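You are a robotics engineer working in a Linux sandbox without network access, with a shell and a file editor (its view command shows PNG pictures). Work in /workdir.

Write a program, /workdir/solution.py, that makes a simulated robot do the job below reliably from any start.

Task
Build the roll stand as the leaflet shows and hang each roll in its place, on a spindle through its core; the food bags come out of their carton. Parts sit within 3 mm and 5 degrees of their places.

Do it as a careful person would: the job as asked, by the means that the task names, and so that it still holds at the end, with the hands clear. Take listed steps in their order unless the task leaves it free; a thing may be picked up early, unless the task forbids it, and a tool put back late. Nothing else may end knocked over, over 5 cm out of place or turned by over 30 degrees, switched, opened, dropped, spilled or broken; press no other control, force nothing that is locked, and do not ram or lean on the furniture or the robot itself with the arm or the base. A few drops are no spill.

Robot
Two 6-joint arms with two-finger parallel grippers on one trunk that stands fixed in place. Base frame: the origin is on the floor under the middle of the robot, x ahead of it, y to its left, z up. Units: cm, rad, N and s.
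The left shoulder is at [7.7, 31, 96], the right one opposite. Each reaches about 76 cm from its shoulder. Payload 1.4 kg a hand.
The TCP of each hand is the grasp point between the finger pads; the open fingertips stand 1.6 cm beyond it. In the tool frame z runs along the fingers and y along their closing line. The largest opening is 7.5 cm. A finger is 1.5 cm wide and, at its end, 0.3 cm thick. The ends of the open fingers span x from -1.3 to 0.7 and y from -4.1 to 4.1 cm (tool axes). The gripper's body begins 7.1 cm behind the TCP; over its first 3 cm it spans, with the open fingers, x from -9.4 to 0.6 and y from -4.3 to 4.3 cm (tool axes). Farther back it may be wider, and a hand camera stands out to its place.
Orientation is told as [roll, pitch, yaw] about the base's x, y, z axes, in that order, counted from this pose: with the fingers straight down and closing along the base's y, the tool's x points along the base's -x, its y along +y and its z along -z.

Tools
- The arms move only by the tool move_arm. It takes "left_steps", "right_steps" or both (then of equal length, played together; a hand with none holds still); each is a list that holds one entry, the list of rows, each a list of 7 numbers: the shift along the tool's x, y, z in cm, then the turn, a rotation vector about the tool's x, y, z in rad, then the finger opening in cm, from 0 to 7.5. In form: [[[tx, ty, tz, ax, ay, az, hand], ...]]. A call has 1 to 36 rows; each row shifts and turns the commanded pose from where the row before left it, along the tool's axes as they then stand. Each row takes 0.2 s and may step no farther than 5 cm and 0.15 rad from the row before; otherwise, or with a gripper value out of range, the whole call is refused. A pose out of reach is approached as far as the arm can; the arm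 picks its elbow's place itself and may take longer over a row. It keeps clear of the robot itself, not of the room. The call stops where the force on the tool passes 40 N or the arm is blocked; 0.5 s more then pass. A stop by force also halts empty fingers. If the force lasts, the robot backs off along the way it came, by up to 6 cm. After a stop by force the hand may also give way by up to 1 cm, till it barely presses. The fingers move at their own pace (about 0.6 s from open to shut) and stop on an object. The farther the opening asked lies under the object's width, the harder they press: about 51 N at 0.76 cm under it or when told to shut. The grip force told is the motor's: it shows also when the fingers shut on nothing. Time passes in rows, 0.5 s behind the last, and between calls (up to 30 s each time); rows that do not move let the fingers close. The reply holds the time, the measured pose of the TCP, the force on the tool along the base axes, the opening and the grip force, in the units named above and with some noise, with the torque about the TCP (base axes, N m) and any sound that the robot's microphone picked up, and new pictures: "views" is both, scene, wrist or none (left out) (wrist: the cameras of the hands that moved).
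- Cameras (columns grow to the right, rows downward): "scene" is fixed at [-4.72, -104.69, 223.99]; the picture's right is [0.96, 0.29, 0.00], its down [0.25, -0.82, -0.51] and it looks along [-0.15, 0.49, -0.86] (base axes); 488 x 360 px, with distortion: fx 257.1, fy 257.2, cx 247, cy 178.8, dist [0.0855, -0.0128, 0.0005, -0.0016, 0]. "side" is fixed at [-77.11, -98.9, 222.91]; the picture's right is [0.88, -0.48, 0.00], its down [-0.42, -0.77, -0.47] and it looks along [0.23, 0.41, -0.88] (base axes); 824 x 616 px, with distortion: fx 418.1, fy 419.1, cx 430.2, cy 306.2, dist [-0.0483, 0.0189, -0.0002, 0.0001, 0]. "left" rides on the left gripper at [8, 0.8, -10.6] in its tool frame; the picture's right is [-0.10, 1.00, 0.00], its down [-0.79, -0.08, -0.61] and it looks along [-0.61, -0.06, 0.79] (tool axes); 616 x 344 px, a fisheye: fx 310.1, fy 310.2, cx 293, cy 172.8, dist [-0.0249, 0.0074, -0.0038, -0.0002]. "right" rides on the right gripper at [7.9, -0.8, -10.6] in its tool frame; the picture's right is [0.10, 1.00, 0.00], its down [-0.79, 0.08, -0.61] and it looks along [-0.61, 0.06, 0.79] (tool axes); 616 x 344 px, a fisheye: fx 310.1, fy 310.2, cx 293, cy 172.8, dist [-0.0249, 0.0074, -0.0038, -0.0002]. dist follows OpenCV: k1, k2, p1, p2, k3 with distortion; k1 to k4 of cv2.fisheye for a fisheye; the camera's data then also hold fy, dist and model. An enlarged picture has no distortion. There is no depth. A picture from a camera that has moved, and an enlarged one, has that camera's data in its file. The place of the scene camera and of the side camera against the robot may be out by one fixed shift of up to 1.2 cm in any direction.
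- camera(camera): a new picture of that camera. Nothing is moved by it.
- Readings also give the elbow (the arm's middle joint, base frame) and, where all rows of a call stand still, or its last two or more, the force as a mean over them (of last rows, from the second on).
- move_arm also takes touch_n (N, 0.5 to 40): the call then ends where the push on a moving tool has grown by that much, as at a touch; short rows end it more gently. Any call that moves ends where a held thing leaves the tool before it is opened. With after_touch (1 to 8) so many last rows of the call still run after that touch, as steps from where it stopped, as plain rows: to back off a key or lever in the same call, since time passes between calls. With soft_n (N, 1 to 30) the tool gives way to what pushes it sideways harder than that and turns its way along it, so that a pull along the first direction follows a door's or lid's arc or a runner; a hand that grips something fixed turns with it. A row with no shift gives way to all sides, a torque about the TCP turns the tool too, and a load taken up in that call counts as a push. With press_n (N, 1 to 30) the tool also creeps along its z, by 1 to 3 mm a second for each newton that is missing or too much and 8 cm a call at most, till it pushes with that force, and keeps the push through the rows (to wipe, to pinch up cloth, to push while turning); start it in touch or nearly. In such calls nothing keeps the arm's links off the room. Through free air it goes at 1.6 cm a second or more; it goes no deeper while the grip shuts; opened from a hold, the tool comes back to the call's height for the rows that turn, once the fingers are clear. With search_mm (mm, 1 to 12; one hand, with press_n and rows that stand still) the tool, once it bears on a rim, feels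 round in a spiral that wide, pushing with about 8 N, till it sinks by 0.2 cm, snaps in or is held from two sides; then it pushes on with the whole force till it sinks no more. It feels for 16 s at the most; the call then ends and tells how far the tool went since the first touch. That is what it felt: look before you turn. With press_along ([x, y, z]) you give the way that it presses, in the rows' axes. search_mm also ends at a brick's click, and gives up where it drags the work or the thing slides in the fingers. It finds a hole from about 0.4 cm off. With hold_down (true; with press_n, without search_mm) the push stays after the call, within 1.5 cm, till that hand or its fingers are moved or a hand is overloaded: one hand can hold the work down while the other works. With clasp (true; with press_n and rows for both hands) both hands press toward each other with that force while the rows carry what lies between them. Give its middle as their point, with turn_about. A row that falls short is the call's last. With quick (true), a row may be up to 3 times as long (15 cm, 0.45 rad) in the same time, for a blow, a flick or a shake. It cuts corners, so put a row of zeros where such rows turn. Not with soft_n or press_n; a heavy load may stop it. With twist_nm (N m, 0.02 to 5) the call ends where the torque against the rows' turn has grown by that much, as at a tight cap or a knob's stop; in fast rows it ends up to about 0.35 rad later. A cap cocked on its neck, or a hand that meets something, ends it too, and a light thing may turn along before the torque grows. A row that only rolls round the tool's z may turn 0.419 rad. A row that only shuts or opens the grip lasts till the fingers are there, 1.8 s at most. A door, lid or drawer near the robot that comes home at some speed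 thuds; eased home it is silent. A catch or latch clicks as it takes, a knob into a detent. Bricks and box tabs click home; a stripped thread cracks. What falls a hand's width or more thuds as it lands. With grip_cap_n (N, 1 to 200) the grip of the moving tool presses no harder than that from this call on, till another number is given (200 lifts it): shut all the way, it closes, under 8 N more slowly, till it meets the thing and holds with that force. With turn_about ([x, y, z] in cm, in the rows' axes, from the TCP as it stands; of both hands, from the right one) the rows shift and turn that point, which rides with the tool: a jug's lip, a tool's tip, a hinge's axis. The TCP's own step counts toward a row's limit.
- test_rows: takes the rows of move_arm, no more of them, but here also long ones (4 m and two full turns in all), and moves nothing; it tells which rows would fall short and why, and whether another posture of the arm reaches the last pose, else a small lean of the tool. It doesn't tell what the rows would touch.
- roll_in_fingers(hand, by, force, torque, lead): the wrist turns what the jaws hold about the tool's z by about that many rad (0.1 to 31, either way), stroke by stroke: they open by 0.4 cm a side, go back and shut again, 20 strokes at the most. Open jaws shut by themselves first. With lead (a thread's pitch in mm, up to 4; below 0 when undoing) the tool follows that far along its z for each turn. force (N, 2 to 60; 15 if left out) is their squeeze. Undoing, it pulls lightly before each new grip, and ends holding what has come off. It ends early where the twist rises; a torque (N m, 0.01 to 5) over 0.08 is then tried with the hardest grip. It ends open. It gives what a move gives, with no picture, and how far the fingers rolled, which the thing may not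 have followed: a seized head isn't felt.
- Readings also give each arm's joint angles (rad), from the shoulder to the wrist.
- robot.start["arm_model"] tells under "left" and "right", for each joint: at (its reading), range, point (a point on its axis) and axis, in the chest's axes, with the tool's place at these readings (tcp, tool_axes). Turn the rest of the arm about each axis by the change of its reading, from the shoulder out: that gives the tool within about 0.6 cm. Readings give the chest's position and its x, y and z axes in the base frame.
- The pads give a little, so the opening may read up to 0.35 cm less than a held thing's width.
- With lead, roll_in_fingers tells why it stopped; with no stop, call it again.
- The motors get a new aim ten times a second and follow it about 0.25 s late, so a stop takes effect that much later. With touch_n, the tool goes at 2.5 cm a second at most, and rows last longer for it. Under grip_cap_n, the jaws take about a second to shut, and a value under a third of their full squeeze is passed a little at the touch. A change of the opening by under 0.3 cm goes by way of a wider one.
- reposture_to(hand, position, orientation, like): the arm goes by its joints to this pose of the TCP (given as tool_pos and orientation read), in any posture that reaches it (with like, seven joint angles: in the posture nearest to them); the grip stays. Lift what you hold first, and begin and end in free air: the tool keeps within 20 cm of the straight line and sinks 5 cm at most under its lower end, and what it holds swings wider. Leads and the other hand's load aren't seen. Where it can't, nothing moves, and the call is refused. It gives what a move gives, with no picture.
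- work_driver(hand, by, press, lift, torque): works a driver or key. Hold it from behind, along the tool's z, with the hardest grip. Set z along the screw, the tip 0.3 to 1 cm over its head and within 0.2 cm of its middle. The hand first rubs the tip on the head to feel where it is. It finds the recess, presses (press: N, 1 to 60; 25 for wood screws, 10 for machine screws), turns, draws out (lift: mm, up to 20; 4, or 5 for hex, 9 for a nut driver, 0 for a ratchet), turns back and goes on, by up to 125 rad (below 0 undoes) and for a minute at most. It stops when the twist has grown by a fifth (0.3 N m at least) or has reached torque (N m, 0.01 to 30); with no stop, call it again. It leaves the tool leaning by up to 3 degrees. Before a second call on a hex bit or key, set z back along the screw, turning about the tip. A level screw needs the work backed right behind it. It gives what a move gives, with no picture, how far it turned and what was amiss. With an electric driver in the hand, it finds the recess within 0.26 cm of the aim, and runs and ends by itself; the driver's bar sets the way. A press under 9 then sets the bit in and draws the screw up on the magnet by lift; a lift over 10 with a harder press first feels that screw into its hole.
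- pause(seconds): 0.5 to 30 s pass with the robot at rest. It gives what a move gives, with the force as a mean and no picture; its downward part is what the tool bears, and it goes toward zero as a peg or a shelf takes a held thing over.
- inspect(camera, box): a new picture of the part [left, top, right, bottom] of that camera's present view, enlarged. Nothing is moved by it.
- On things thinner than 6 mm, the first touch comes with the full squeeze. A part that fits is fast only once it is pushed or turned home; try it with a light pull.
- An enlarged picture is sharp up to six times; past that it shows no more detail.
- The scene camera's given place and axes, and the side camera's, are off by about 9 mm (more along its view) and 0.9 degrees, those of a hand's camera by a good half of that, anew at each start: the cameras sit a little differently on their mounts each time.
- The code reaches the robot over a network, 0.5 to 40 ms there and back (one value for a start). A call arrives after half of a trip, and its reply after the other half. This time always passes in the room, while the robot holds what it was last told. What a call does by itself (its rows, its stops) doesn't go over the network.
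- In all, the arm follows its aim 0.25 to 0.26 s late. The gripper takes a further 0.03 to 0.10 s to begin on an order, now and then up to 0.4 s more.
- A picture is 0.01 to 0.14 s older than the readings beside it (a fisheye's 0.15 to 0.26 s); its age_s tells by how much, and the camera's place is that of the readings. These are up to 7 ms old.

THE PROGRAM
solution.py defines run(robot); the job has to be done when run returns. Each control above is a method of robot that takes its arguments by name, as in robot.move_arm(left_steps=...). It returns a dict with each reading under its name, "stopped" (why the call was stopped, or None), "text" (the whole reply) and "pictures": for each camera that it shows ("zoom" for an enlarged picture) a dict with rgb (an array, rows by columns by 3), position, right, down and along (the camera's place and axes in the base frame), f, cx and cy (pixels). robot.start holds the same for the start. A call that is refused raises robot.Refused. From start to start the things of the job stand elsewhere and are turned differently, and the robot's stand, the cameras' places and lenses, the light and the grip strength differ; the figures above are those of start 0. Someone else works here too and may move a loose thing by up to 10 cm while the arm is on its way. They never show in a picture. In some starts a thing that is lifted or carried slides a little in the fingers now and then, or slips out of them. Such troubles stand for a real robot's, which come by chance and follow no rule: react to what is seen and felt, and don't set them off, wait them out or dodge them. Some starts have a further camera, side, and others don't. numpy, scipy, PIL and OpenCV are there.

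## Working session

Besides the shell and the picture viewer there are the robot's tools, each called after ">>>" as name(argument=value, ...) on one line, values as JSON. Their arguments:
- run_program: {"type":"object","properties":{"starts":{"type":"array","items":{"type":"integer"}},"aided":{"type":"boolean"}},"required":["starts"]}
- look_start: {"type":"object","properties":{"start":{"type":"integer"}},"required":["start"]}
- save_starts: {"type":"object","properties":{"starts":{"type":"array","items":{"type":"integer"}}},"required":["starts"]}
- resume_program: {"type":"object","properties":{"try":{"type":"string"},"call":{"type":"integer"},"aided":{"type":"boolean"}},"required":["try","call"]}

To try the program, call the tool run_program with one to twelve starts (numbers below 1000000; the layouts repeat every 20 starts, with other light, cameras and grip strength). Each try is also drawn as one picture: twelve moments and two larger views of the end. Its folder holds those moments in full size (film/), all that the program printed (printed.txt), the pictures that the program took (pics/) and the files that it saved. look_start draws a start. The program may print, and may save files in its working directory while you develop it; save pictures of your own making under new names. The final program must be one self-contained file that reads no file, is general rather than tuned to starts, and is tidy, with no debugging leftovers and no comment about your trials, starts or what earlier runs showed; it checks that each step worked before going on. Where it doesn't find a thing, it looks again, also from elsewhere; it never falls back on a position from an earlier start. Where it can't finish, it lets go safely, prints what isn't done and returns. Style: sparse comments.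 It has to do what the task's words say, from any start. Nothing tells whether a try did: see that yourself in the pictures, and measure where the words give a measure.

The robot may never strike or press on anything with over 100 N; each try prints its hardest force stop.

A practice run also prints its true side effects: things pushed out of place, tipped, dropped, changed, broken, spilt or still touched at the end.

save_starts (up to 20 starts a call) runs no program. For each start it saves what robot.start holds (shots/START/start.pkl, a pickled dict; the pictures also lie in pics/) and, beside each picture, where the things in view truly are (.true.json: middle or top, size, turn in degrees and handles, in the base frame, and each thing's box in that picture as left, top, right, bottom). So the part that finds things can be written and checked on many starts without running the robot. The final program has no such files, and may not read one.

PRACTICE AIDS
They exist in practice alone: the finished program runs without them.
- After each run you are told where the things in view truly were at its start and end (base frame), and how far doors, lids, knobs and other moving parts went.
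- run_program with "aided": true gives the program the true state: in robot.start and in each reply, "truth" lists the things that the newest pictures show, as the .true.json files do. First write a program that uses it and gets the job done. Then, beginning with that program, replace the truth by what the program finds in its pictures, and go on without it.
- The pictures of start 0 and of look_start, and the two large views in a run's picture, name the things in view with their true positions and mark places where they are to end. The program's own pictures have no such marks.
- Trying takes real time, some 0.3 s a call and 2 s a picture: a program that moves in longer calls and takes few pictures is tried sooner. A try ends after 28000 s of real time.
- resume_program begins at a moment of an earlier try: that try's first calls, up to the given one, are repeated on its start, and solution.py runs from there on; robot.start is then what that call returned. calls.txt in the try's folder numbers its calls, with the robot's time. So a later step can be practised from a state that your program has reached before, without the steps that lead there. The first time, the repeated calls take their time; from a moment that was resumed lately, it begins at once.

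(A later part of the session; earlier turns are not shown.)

View /workdir/v/a.png

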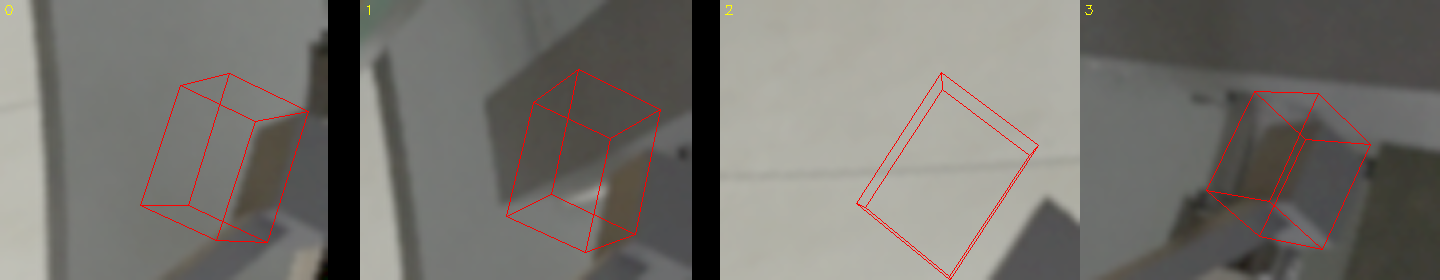

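```bash
cd /workdir && ls && wc -l src/*
```

```text
base0.py
build.sh
calfit.pkl
coll.pkl
dev.py
fing.pkl
kin.py
lay.py
lg.py
meas.py
mont.py
pics
plot.py
reach.py
runs
shots
solution.py
src
start0
t_base.py
t_board.py
t_cal.py
t_cam.py
t_col.py
t_coll.py
t_coll2.py
t_det.py
t_err.py
t_f2.py
t_f3.py
t_f4.py
t_fing.py
t_fit.py
t_fr.py
t_gap.py
t_gap2.py
t_kin.py
t_mos.py
t_p.py
t_p2.py
t_p3.py
t_plat.py
t_reach.py
t_z.py
t_z2.py
tab.py
tab2.py
v
z_coll.py
z_coll2.py
z_dev.py
z_ins.py
z_run.py
z_survey.py
z_zoom.py
zm.py
  180 src/a_math.py
  200 src/b_shapes.py
  299 src/c_vision.py
  141 src/d_hand.py
  194 src/e_cell.py
  342 src/f_sight.py
  188 src/g_skills.py
  168 src/h_job.py
 1712 total
```

```bash
cd /workdir && cat src/a_math.py src/b_shapes.py
```

```text
"""Builds the roll stand and hangs the four rolls, guided by the two hand cameras.

Lengths are in cm. Poses are 4x4 matrices. A part's x runs along its length.
"""
import itertools

import cv2
import numpy as np
from scipy.linalg import block_diag
from scipy.ndimage import gaussian_filter1d
from scipy.sparse.csgraph import dijkstra
from scipy.spatial import ConvexHull
from scipy.spatial.distance import cdist
from scipy.spatial.transform import Rotation

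X, Y, Z = np.eye(3)
RANDOM = np.random.default_rng(1)
FINGERS_DOWN = np.diag([-1.0, 1.0, -1.0, 1.0])


class Trouble(Exception):
    """A step that did not work out."""


def unit(v):
    return v / np.maximum(np.linalg.norm(v, axis=-1, keepdims=True), 1e-12)


def shift(x=0.0, y=0.0, z=0.0):
    """A translation; arrays give a stack of poses."""
    xyz = np.stack(np.broadcast_arrays(x, y, z), -1)
    T = np.tile(np.eye(4), xyz.shape[:-1] + (1, 1))
    T[..., :3, 3] = xyz
    return T


def along(v):
    return shift(*np.moveaxis(np.asarray(v, float), -1, 0))


def turn(axis, angle):
    """A rotation about a unit axis; an array of angles gives a stack of poses."""
    angle = np.asarray(angle, float)[..., None, None]
    K = np.zeros((4, 4))
    K[:3, :3] = np.cross(np.eye(3), axis)
    return np.eye(4) + np.sin(angle) * K + (1 - np.cos(angle)) * (K @ K)


def inv(T):
    return np.linalg.inv(T)


def apply(T, points):
    return np.asarray(points, float) @ np.swapaxes(T[..., :3, :3], -1, -2) + (
        T[..., None, :3, 3] if T.ndim > 2 else T[:3, 3])


def nudge(T, d):
    """T shifted by d[:3] and turned by d[3:] about its own origin, in its own axes."""
    d = np.asarray(d, float)
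    D = along(d[..., :3])
    D[..., :3, :3] = Rotation.from_rotvec(d[..., 3:].reshape(-1, 3)).as_matrix().reshape(D[..., :3, :3].shape)
    return T @ D


def offset(A, B):
    """The d for which nudge(A, d) is B."""
    D = inv(A) @ B
    spin = Rotation.from_matrix(D[..., :3, :3].reshape(-1, 3, 3)).as_rotvec()
    return np.concatenate([D[..., :3, 3], spin.reshape(D[..., :3, 3].shape)], -1)


def apart(A, B, lever=15.0):
    """About how far a point at the lever's end goes from one pose to the other."""
    d = offset(A, B)
    return np.linalg.norm(d[..., :3], axis=-1) + lever * np.linalg.norm(d[..., 3:], axis=-1)


def line(*poses, step=1.0):
    """Poses along straight lines through the given ones."""
    legs = [nudge(A, np.linspace(0, 1, int(apart(A, B) / step) + 2)[1:, None] * offset(A, B))
            for A, B in zip(poses, poses[1:])]
    return np.concatenate([poses[0][None]] + legs)


def raised(T, height):
    return shift(z=height) @ T


def flat_pose(x, y, z, yaw):
    return shift(x, y, z) @ turn(Z, yaw)


def pointing(v):
    """The rotation that takes x along v and leaves y level."""
    return turn(Z, np.arctan2(v[1], v[0])) @ turn(Y, -np.arctan2(v[2], np.hypot(v[0], v[1])))


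def heading(T):
    return np.arctan2(T[..., 1, 0], T[..., 0, 0])


def wrap(angle):
    return (angle + np.pi) % (2 * np.pi) - np.pi


def grid(*axes):
    """All combinations of the given values, one array for each axis."""
    return [a.ravel() for a in np.meshgrid(*axes, indexing="ij")]


def climb(score, widths, first=1800, rounds=9):
    """The point of highest score within these widths about zero, by random search."""
    tries = RANDOM.uniform(-1, 1, (first, len(widths))) * widths
    for k in range(rounds):
        scores = np.concatenate([score(some) for some in np.array_split(tries, len(tries) // 300)])
        best = tries[np.argsort(-scores)[:20]]
        tries = np.repeat(best, 30, 0) + RANDOM.normal(size=(600, len(widths))) * widths * 0.25 * 0.72 ** k
        tries = np.vstack([best, np.clip(tries, -np.array(widths), widths)])
    return best[0]


class Chain:
    """Kinematics of one arm: a yaw joint, three pitch joints and a yaw-roll wrist."""

    JOINTS = [0, 1, 3, 4, 5, 6]
    LEVEL = np.array([0, 0, np.pi / 2, 0, np.pi / 2, 0])

    def __init__(self, model, chest):
        self.at = np.array(model["at"])[self.JOINTS]
        self.limits = np.array(model["range"])[self.JOINTS]
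        self.points = np.array(model["point"])[self.JOINTS] + chest
        self.axes = unit(np.array(model["axis"])[self.JOINTS])
        self.tool = shift(*(np.array(model["tcp"]) + chest))
        self.tool[:3, :3] = Rotation.from_matrix(np.array(model["tool_axes"]).T).as_matrix()
        self.tool, self.points, self.axes = self.joints(self.LEVEL)
        self.at = self.LEVEL
        self.wrist = np.array([self.points[4, 0], self.points[4, 1], self.points[5, 2]])

    def links(self, q):
        """How far each link has moved from its place at the joint angles self.at."""
        q = np.asarray(q, float)
        T, out = np.eye(4), []
        for i in range(6):
            T = T @ shift(*self.points[i]) @ turn(self.axes[i], q[..., i] - self.at[i]) @ shift(*-self.points[i])
            out.append(T)
        return np.stack(out, axis=-3)

    def joints(self, q):
        """The tool's pose, and a point on each joint's axis with its direction."""
        L = self.links(q)
        points = np.einsum("...jab,jb->...ja", L[..., :3, :3], self.points) + L[..., :3, 3]
        return L[..., 5, :, :] @ self.tool, points, np.einsum("...jab,jb->...ja", L[..., :3, :3], self.axes)

    def pose(self, q):
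        return self.links(q)[..., 5, :, :] @ self.tool

    def solve(self, T):
        """Joint angles for tool poses, and the room (rad) left to the nearest limit."""
        M = T @ inv(self.tool)
        R = M[..., :3, :3]
        w = R @ self.wrist + M[..., :3, 3] - self.points[0]
        yaw = np.arctan2(w[..., 1], w[..., 0])
        R = turn(Z, -yaw)[..., :3, :3] @ R
        side = np.arcsin(np.clip(R[..., 1, 0], -1, 1))
        pitch = np.arctan2(-R[..., 2, 0], R[..., 0, 0])
        roll = np.arctan2(-R[..., 1, 2], R[..., 1, 1])
        plane = [p[0] - 1j * p[2] for p in (*(self.points[:4] - self.points[0]), self.wrist - self.points[0])]
        upper, fore, last = np.diff(plane[1:])
        span = np.hypot(w[..., 0], w[..., 1]) - 1j * w[..., 2] - plane[1] - last * np.exp(1j * pitch)
        bend = (abs(span) ** 2 - abs(upper) ** 2 - abs(fore) ** 2) / (2 * abs(upper) * abs(fore))
        elbow = np.arccos(np.clip(bend, -1, 1)) - np.angle(fore / upper)
        shoulder = np.angle(span / (upper + fore * np.exp(1j * elbow)))
        signs = np.sign([self.axes[i, k] for i, k in enumerate((2, 1, 1, 1, 2, 0))])
        q = self.LEVEL + signs * np.stack([yaw, shoulder, elbow, wrap(pitch - shoulder - elbow), side, roll], -1)
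        return q, np.where(abs(bend) < 1, self.room(q), -abs(bend))

    def room(self, q):
        straight = 0.6 * (q[..., 2] - 0.35)
        return np.minimum(np.minimum(q - self.limits[:, 0], self.limits[:, 1] - q).min(-1), straight)


# ---------------------------------------------------------------- shapes

GREEN, WOOD, BROWN, BLUE, GREY, DARK, OTHER = range(7)

TABLE_Z, BOARD_Z = 73.5, 74.7
FLOOR, WALL_TOP, GROOVE_Y = 1.8, 2.8, 11.2
RAIL_X, RAIL_SEATS, NOTCH = 12.2, (4.5, 9.86), 1.62
SPINDLE_X, SPINDLE_SEATS = (-8.4, -2.8, 2.8, 8.4), (4.8, 6.0, 7.2, 8.4)
SPINDLE_HALF, SPINDLE_R, ROLL_HALF, CORE_R = 13.1, 0.6, 10.0, 1.3


def box(x0, x1, y0, y1, z0, z1):
    return np.array(list(itertools.product((x0, x1), (y0, y1), (z0, z1))), float)


def slab(profile, half):
    """An (x, z) outline drawn out along y."""
    return np.array([(x, y, z) for x, z in profile for y in (-half, half)])


def rings(stations, n=20):
    a = np.arange(n) * 2 * np.pi / n
    return np.vstack([np.c_[np.full(n, x), r * np.cos(a), r * np.sin(a)] for x, r in stations])


class Shape:
    """Convex solids of known colour, with marks along their edges."""

    def __init__(self, solids, marked=True, spacing=0.6):
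        self.colours = np.array([colour for _, colour in solids])
        self.boxes = np.array([(p.min(0), p.max(0)) for p, _ in solids])
        self.low, self.high = self.boxes[:, 0].min(0), self.boxes[:, 1].max(0)
        faces, edges, corners = [], [], []
        for points, _ in solids:
            hull = ConvexHull(points)
            corners += [points, points[hull.simplices].mean(1)]
            faces.append(np.unique(hull.equations.round(6), axis=0))
            for i, near in enumerate(hull.neighbors):
                for k, j in enumerate(near):
                    if i < j and hull.equations[i, :3] @ hull.equations[j, :3] < 0.93:
                        edges.append(points[np.sort(np.delete(hull.simplices[i], k))])
        most = max(map(len, faces))
        self.planes = np.array([np.vstack([f, np.repeat(f[:1], most - len(f), 0)]) for f in faces])
        marks = []
        for a, b in edges:
            n = int(np.linalg.norm(b - a) / spacing + 0.3)
            marks += [np.r_[a + (b - a) * (k + 0.5) / n, unit(b - a)] for k in range(n)]
        marks = np.array(marks).reshape(-1, 6)
        marks = marks[np.sort(np.unique(marks[:, :3].round(2), axis=0, return_index=True)[1])]
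        self.skin = np.vstack(corners[::2] + [marks[:, :3]] + corners[1::2])
        self.skin = self.skin[np.unique((self.skin / 0.9).round(), axis=0, return_index=True)[1]]
        self.edge_marks = marks if marked else marks[:0]

    def marks(self, eye):
        """Points on the edges and the edges' directions, as seen from eye."""
        return self.edge_marks[:, :3], self.edge_marks[:, 3:]

    def cast(self, eye, rays):
        """For the rays that hit: their indices, distances, colours and face normals."""
        with np.errstate(divide="ignore", invalid="ignore"):
            t = (np.array([self.low, self.high]) - eye)[:, None] / rays
            index = np.flatnonzero((t.min(0).max(1) < t.max(0).min(1)) & (t.max(0).min(1) > 0))
            rate = np.einsum("nd,skd->nsk", rays[index], self.planes[..., :3], optimize=True)
            t = -(self.planes[..., :3] @ eye + self.planes[..., 3]) / rate
        enter = np.where(rate < 0, t, -np.inf)
        face, near = enter.argmax(2), enter.max(2)
        near[(near > np.where(rate >= 0, t, np.inf).min(2)) | (near < 0)] = np.inf
        solid = near.argmin(1)
        rows = np.arange(len(index))
        return index, near[rows, solid], self.colours[solid], self.planes[solid, face[rows, solid], :3]

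    def distance(self, points):
        """Roughly how far points lie outside the shape."""
        gap = np.maximum(self.boxes[:, 0] - points[:, None], points[:, None] - self.boxes[:, 1])
        outside = np.linalg.norm(np.maximum(gap, 0), axis=2)
        planes = (np.einsum("nd,skd->nsk", points, self.planes[..., :3], optimize=True) + self.planes[..., 3]).max(2)
        return np.where(outside > 0, np.maximum(outside, planes), planes).min(1)


class Rod(Shape):
    """A roll or a spindle: round about x, its outline depends on the eye."""

    def __init__(self, half, radius, colour, taper=0.0):
        self.half, self.radius, self.end_radius, self.taper = half, radius, radius - 0.45 * taper, taper
        stations = [(-half, self.end_radius), (half, self.end_radius), (taper - half, radius), (half - taper, radius)]
        super().__init__([(np.unique(rings(stations), axis=0), colour)], marked=False)
        self.skin = rings([(x, radius) for x in np.linspace(-half, half, 15)], 8)

    def marks(self, eye):
        along = np.linspace(-1, 1, int(self.half * 3)) * (self.half - self.taper - 0.3)
        facing = np.arctan2(eye[2], eye[1])
        spread = np.arccos(min(1.0, self.radius / np.hypot(eye[1], eye[2])))
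        points = [np.c_[along, np.tile(self.radius * np.array([np.cos(a), np.sin(a)]), (len(along), 1))]
                  for a in (facing - spread, facing + spread)]
        rim = rings([(-self.half, self.end_radius), (self.half, self.end_radius)], int(8 + 12 * self.radius))
        return np.vstack(points + [rim]), np.vstack([np.tile(X, (2 * len(along), 1)), unit(np.cross(X, rim))])


def panel_top(x):
    return 8.78 + 0.2157 * x


def panel_shape():
    slots = sorted([(x, 0.46, z) for x, z in zip((-RAIL_X, RAIL_X), RAIL_SEATS)]
                   + [(x, 0.7, z) for x, z in zip(SPINDLE_X, SPINDLE_SEATS)])
    solids, foot = [], [(-14, 0.35), (-13.75, 0), (-14, panel_top(-14))]
    for x, half, seat in slots:
        a, b = x - half, x + half
        solids.append(foot + [(a, 0), (a, panel_top(a) - 0.33), (a - 0.2, panel_top(a - 0.2))])
        solids.append([(a, 0), (b, 0), (b, seat), (a, seat)])
        foot = [(b, 0), (b, panel_top(b) - 0.25), (b + 0.2, panel_top(b + 0.2))]
    solids.append(foot + [(13.75, 0), (14, 0.35), (14, panel_top(14))])
    return Shape([(slab(s, 0.5), WOOD) for s in solids])


def rail_shape():
    a, b = GROOVE_Y - 0.57, GROOVE_Y + 0.57
    middle = [(s * x, z) for s in (-1, 1) for x, z in ((a - 0.2, 0), (a, 0.3), (a, 3.2))]
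    end = [[(a, NOTCH), (b, NOTCH), (b, 3.2), (a, 3.2)], [(b, 0.3), (b + 0.2, 0), (13, 0), (13, 3.2), (b, 3.2)]]
    return Shape([(slab(middle, 0.4), BROWN)] + [(slab(p, 0.4) * (s, 1, 1), BROWN) for p in end for s in (-1, 1)])


def base_shape():
    plate, inner, outer, end = 1.55, 0.54, 1.48, 14.2
    solids = [box(-14.76, 14.76, -13.06, 13.06, 0.25, plate)]
    wall = [(inner, plate), (outer, plate), (outer, WALL_TOP), (inner + 0.18, WALL_TOP), (inner, WALL_TOP - 0.2)]
    for y, s in itertools.product((-GROOVE_Y, GROOVE_Y), (-1, 1)):
        solids.append(slab(wall, end)[:, [1, 0, 2]] * (1, s, 1) + (0, y, 0))
        solids.append(box(s * end, s * 14.76, y - outer, y + outer, plate, WALL_TOP))
    solids += [box(-end, end, y - inner, y + inner, plate, FLOOR) for y in (-GROOVE_Y, GROOVE_Y)]
    return Shape([(s, WOOD) for s in solids])


# Where the board's racks hold the parts, across the board from the middle of the base's place.
RACK_SPINDLES, RACK_RAILS, RACK_PANELS = (17.9, 21.2, 24.5, 27.8), (31.1, 34.9), (38.7, 42.5)
CRADLES = {"brown": -18.8, "blue": -26.1, "silver": -33.4, "white": -40.7}


def rack_shape():
    gaps = [(y, 0.75) for y in RACK_SPINDLES] + [(y, 0.55) for y in RACK_RAILS] + [(y, 0.65) for y in RACK_PANELS]
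    cuts = [16.4] + [y + s * half for y, half in gaps for s in (-1, 1)] + [43.9]
    return Shape([(box(x - 0.4, x + 0.4, a, b, 0, 2), GREY)
                  for x in (-7.5, 7.5) for a, b in zip(cuts[::2], cuts[1::2])], spacing=0.8)


def finger_shape(side):
    """A finger in the tool's axes with its pad at y = 0, from sections (z, far x, thickness)."""
    sections = [(1.6, -0.87, 0.27), (0.6, -1.84, 0.48), (-1.2, -2.93, 0.8), (-4.8, -6.0, 2.35), (-5.6, -9.4, 2.45),
                (-7.1, -9.4, 2.45)]
    cuts = [np.array([(x, side * y, z) for x in (far, 0.45) for y in (0.02, thick)]) for z, far, thick in sections]
    shape = Shape([(np.vstack(pair), DARK) for pair in zip(cuts, cuts[1:])], spacing=0.15)
    shape.edge_marks = shape.edge_marks[shape.edge_marks[:, 2] > -3.8]
    return shape


def upright(radius, x, y, z0, z1):
    return rings([(z0, radius), (z1, radius)], 12)[:, [1, 2, 0]] + (x, y, 0)


def plain(colour, *solids, spacing=9.0):
    """A shape that is in the way, but whose edges are not looked for."""
    return Shape([(points, colour) for points in solids], marked=False, spacing=spacing)


BASE, PANEL, RAIL, RACK = base_shape(), panel_shape(), rail_shape(), rack_shape()
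SPINDLE = Rod(SPINDLE_HALF, SPINDLE_R, BROWN, taper=0.55)
ROLLS = {"silver": Rod(ROLL_HALF, 1.75, GREY), "brown": Rod(ROLL_HALF, 2.15, BROWN),
         "blue": Rod(ROLL_HALF, 1.8, BLUE), "white": Rod(ROLL_HALF, 2.0, GREY)}
CARTON = Shape([(box(-10.75, 10.25, -2.7, 2.7, 0, 5.2), GREY),
                (slab([(-10.75, 5.2), (-6.4, 7.2), (-6.37, 7.13), (-10.6, 5.2)], 2.7), BLUE)])
BOARD = Shape([(box(-17.5, 38.5, -45, 45, -1.2, 0), GREEN)], spacing=1.2)
LEAFLET = plain(GREY, slab([(18.6, 0), (38, 0), (38, 26.5)], 21) + (0, -22, 0))
TABLE = plain(GREY, box(-21, 48, -64, 60, -5, TABLE_Z - BOARD_Z))
WALL = plain(OTHER, box(-60, 60, 60, 70, -5, 90))
TRUNK = plain(DARK, box(-16, 16, -44, 44, 79, 85.5), upright(6, 6, 30, 85, 101), upright(6, 6, -30, 85, 101),
              upright(4, -3, 0, 85, 160))
FINGERS = {side: finger_shape(side) for side in (-1, 1)}
PALM = plain(DARK, box(-9.4, 0.6, -4.4, 4.4, -10.1, -5.9), upright(3.3, -4.4, 0, -21, -10.1), spacing=1.0)
CAMERA = plain(DARK, box(6.5, 10.5, -2.6, 2.6, -13.8, -9.6), box(-1, 8, -1.5, 1.5, -16, -12.5), spacing=1.0)


class Part:
    """A shape with its place in the room, or in the axes of the hand or part that holds it."""

    def __init__(self, name, shape, place, holder=None):
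        self.name, self.shape, self.place, self.holder = name, shape, place, holder
        self.doubt = None

    @property
    def pose(self):
        return self.place if self.holder is None else self.holder.pose @ self.place

    def put(self, pose, holder=None):
        self.holder, self.place = holder, pose if holder is None else inv(holder.pose) @ pose

    def rides(self, other):
        """Whether this part goes along when the other part or hand moves."""
        return self is other or (self.holder is not None and self.holder.rides(other))
```

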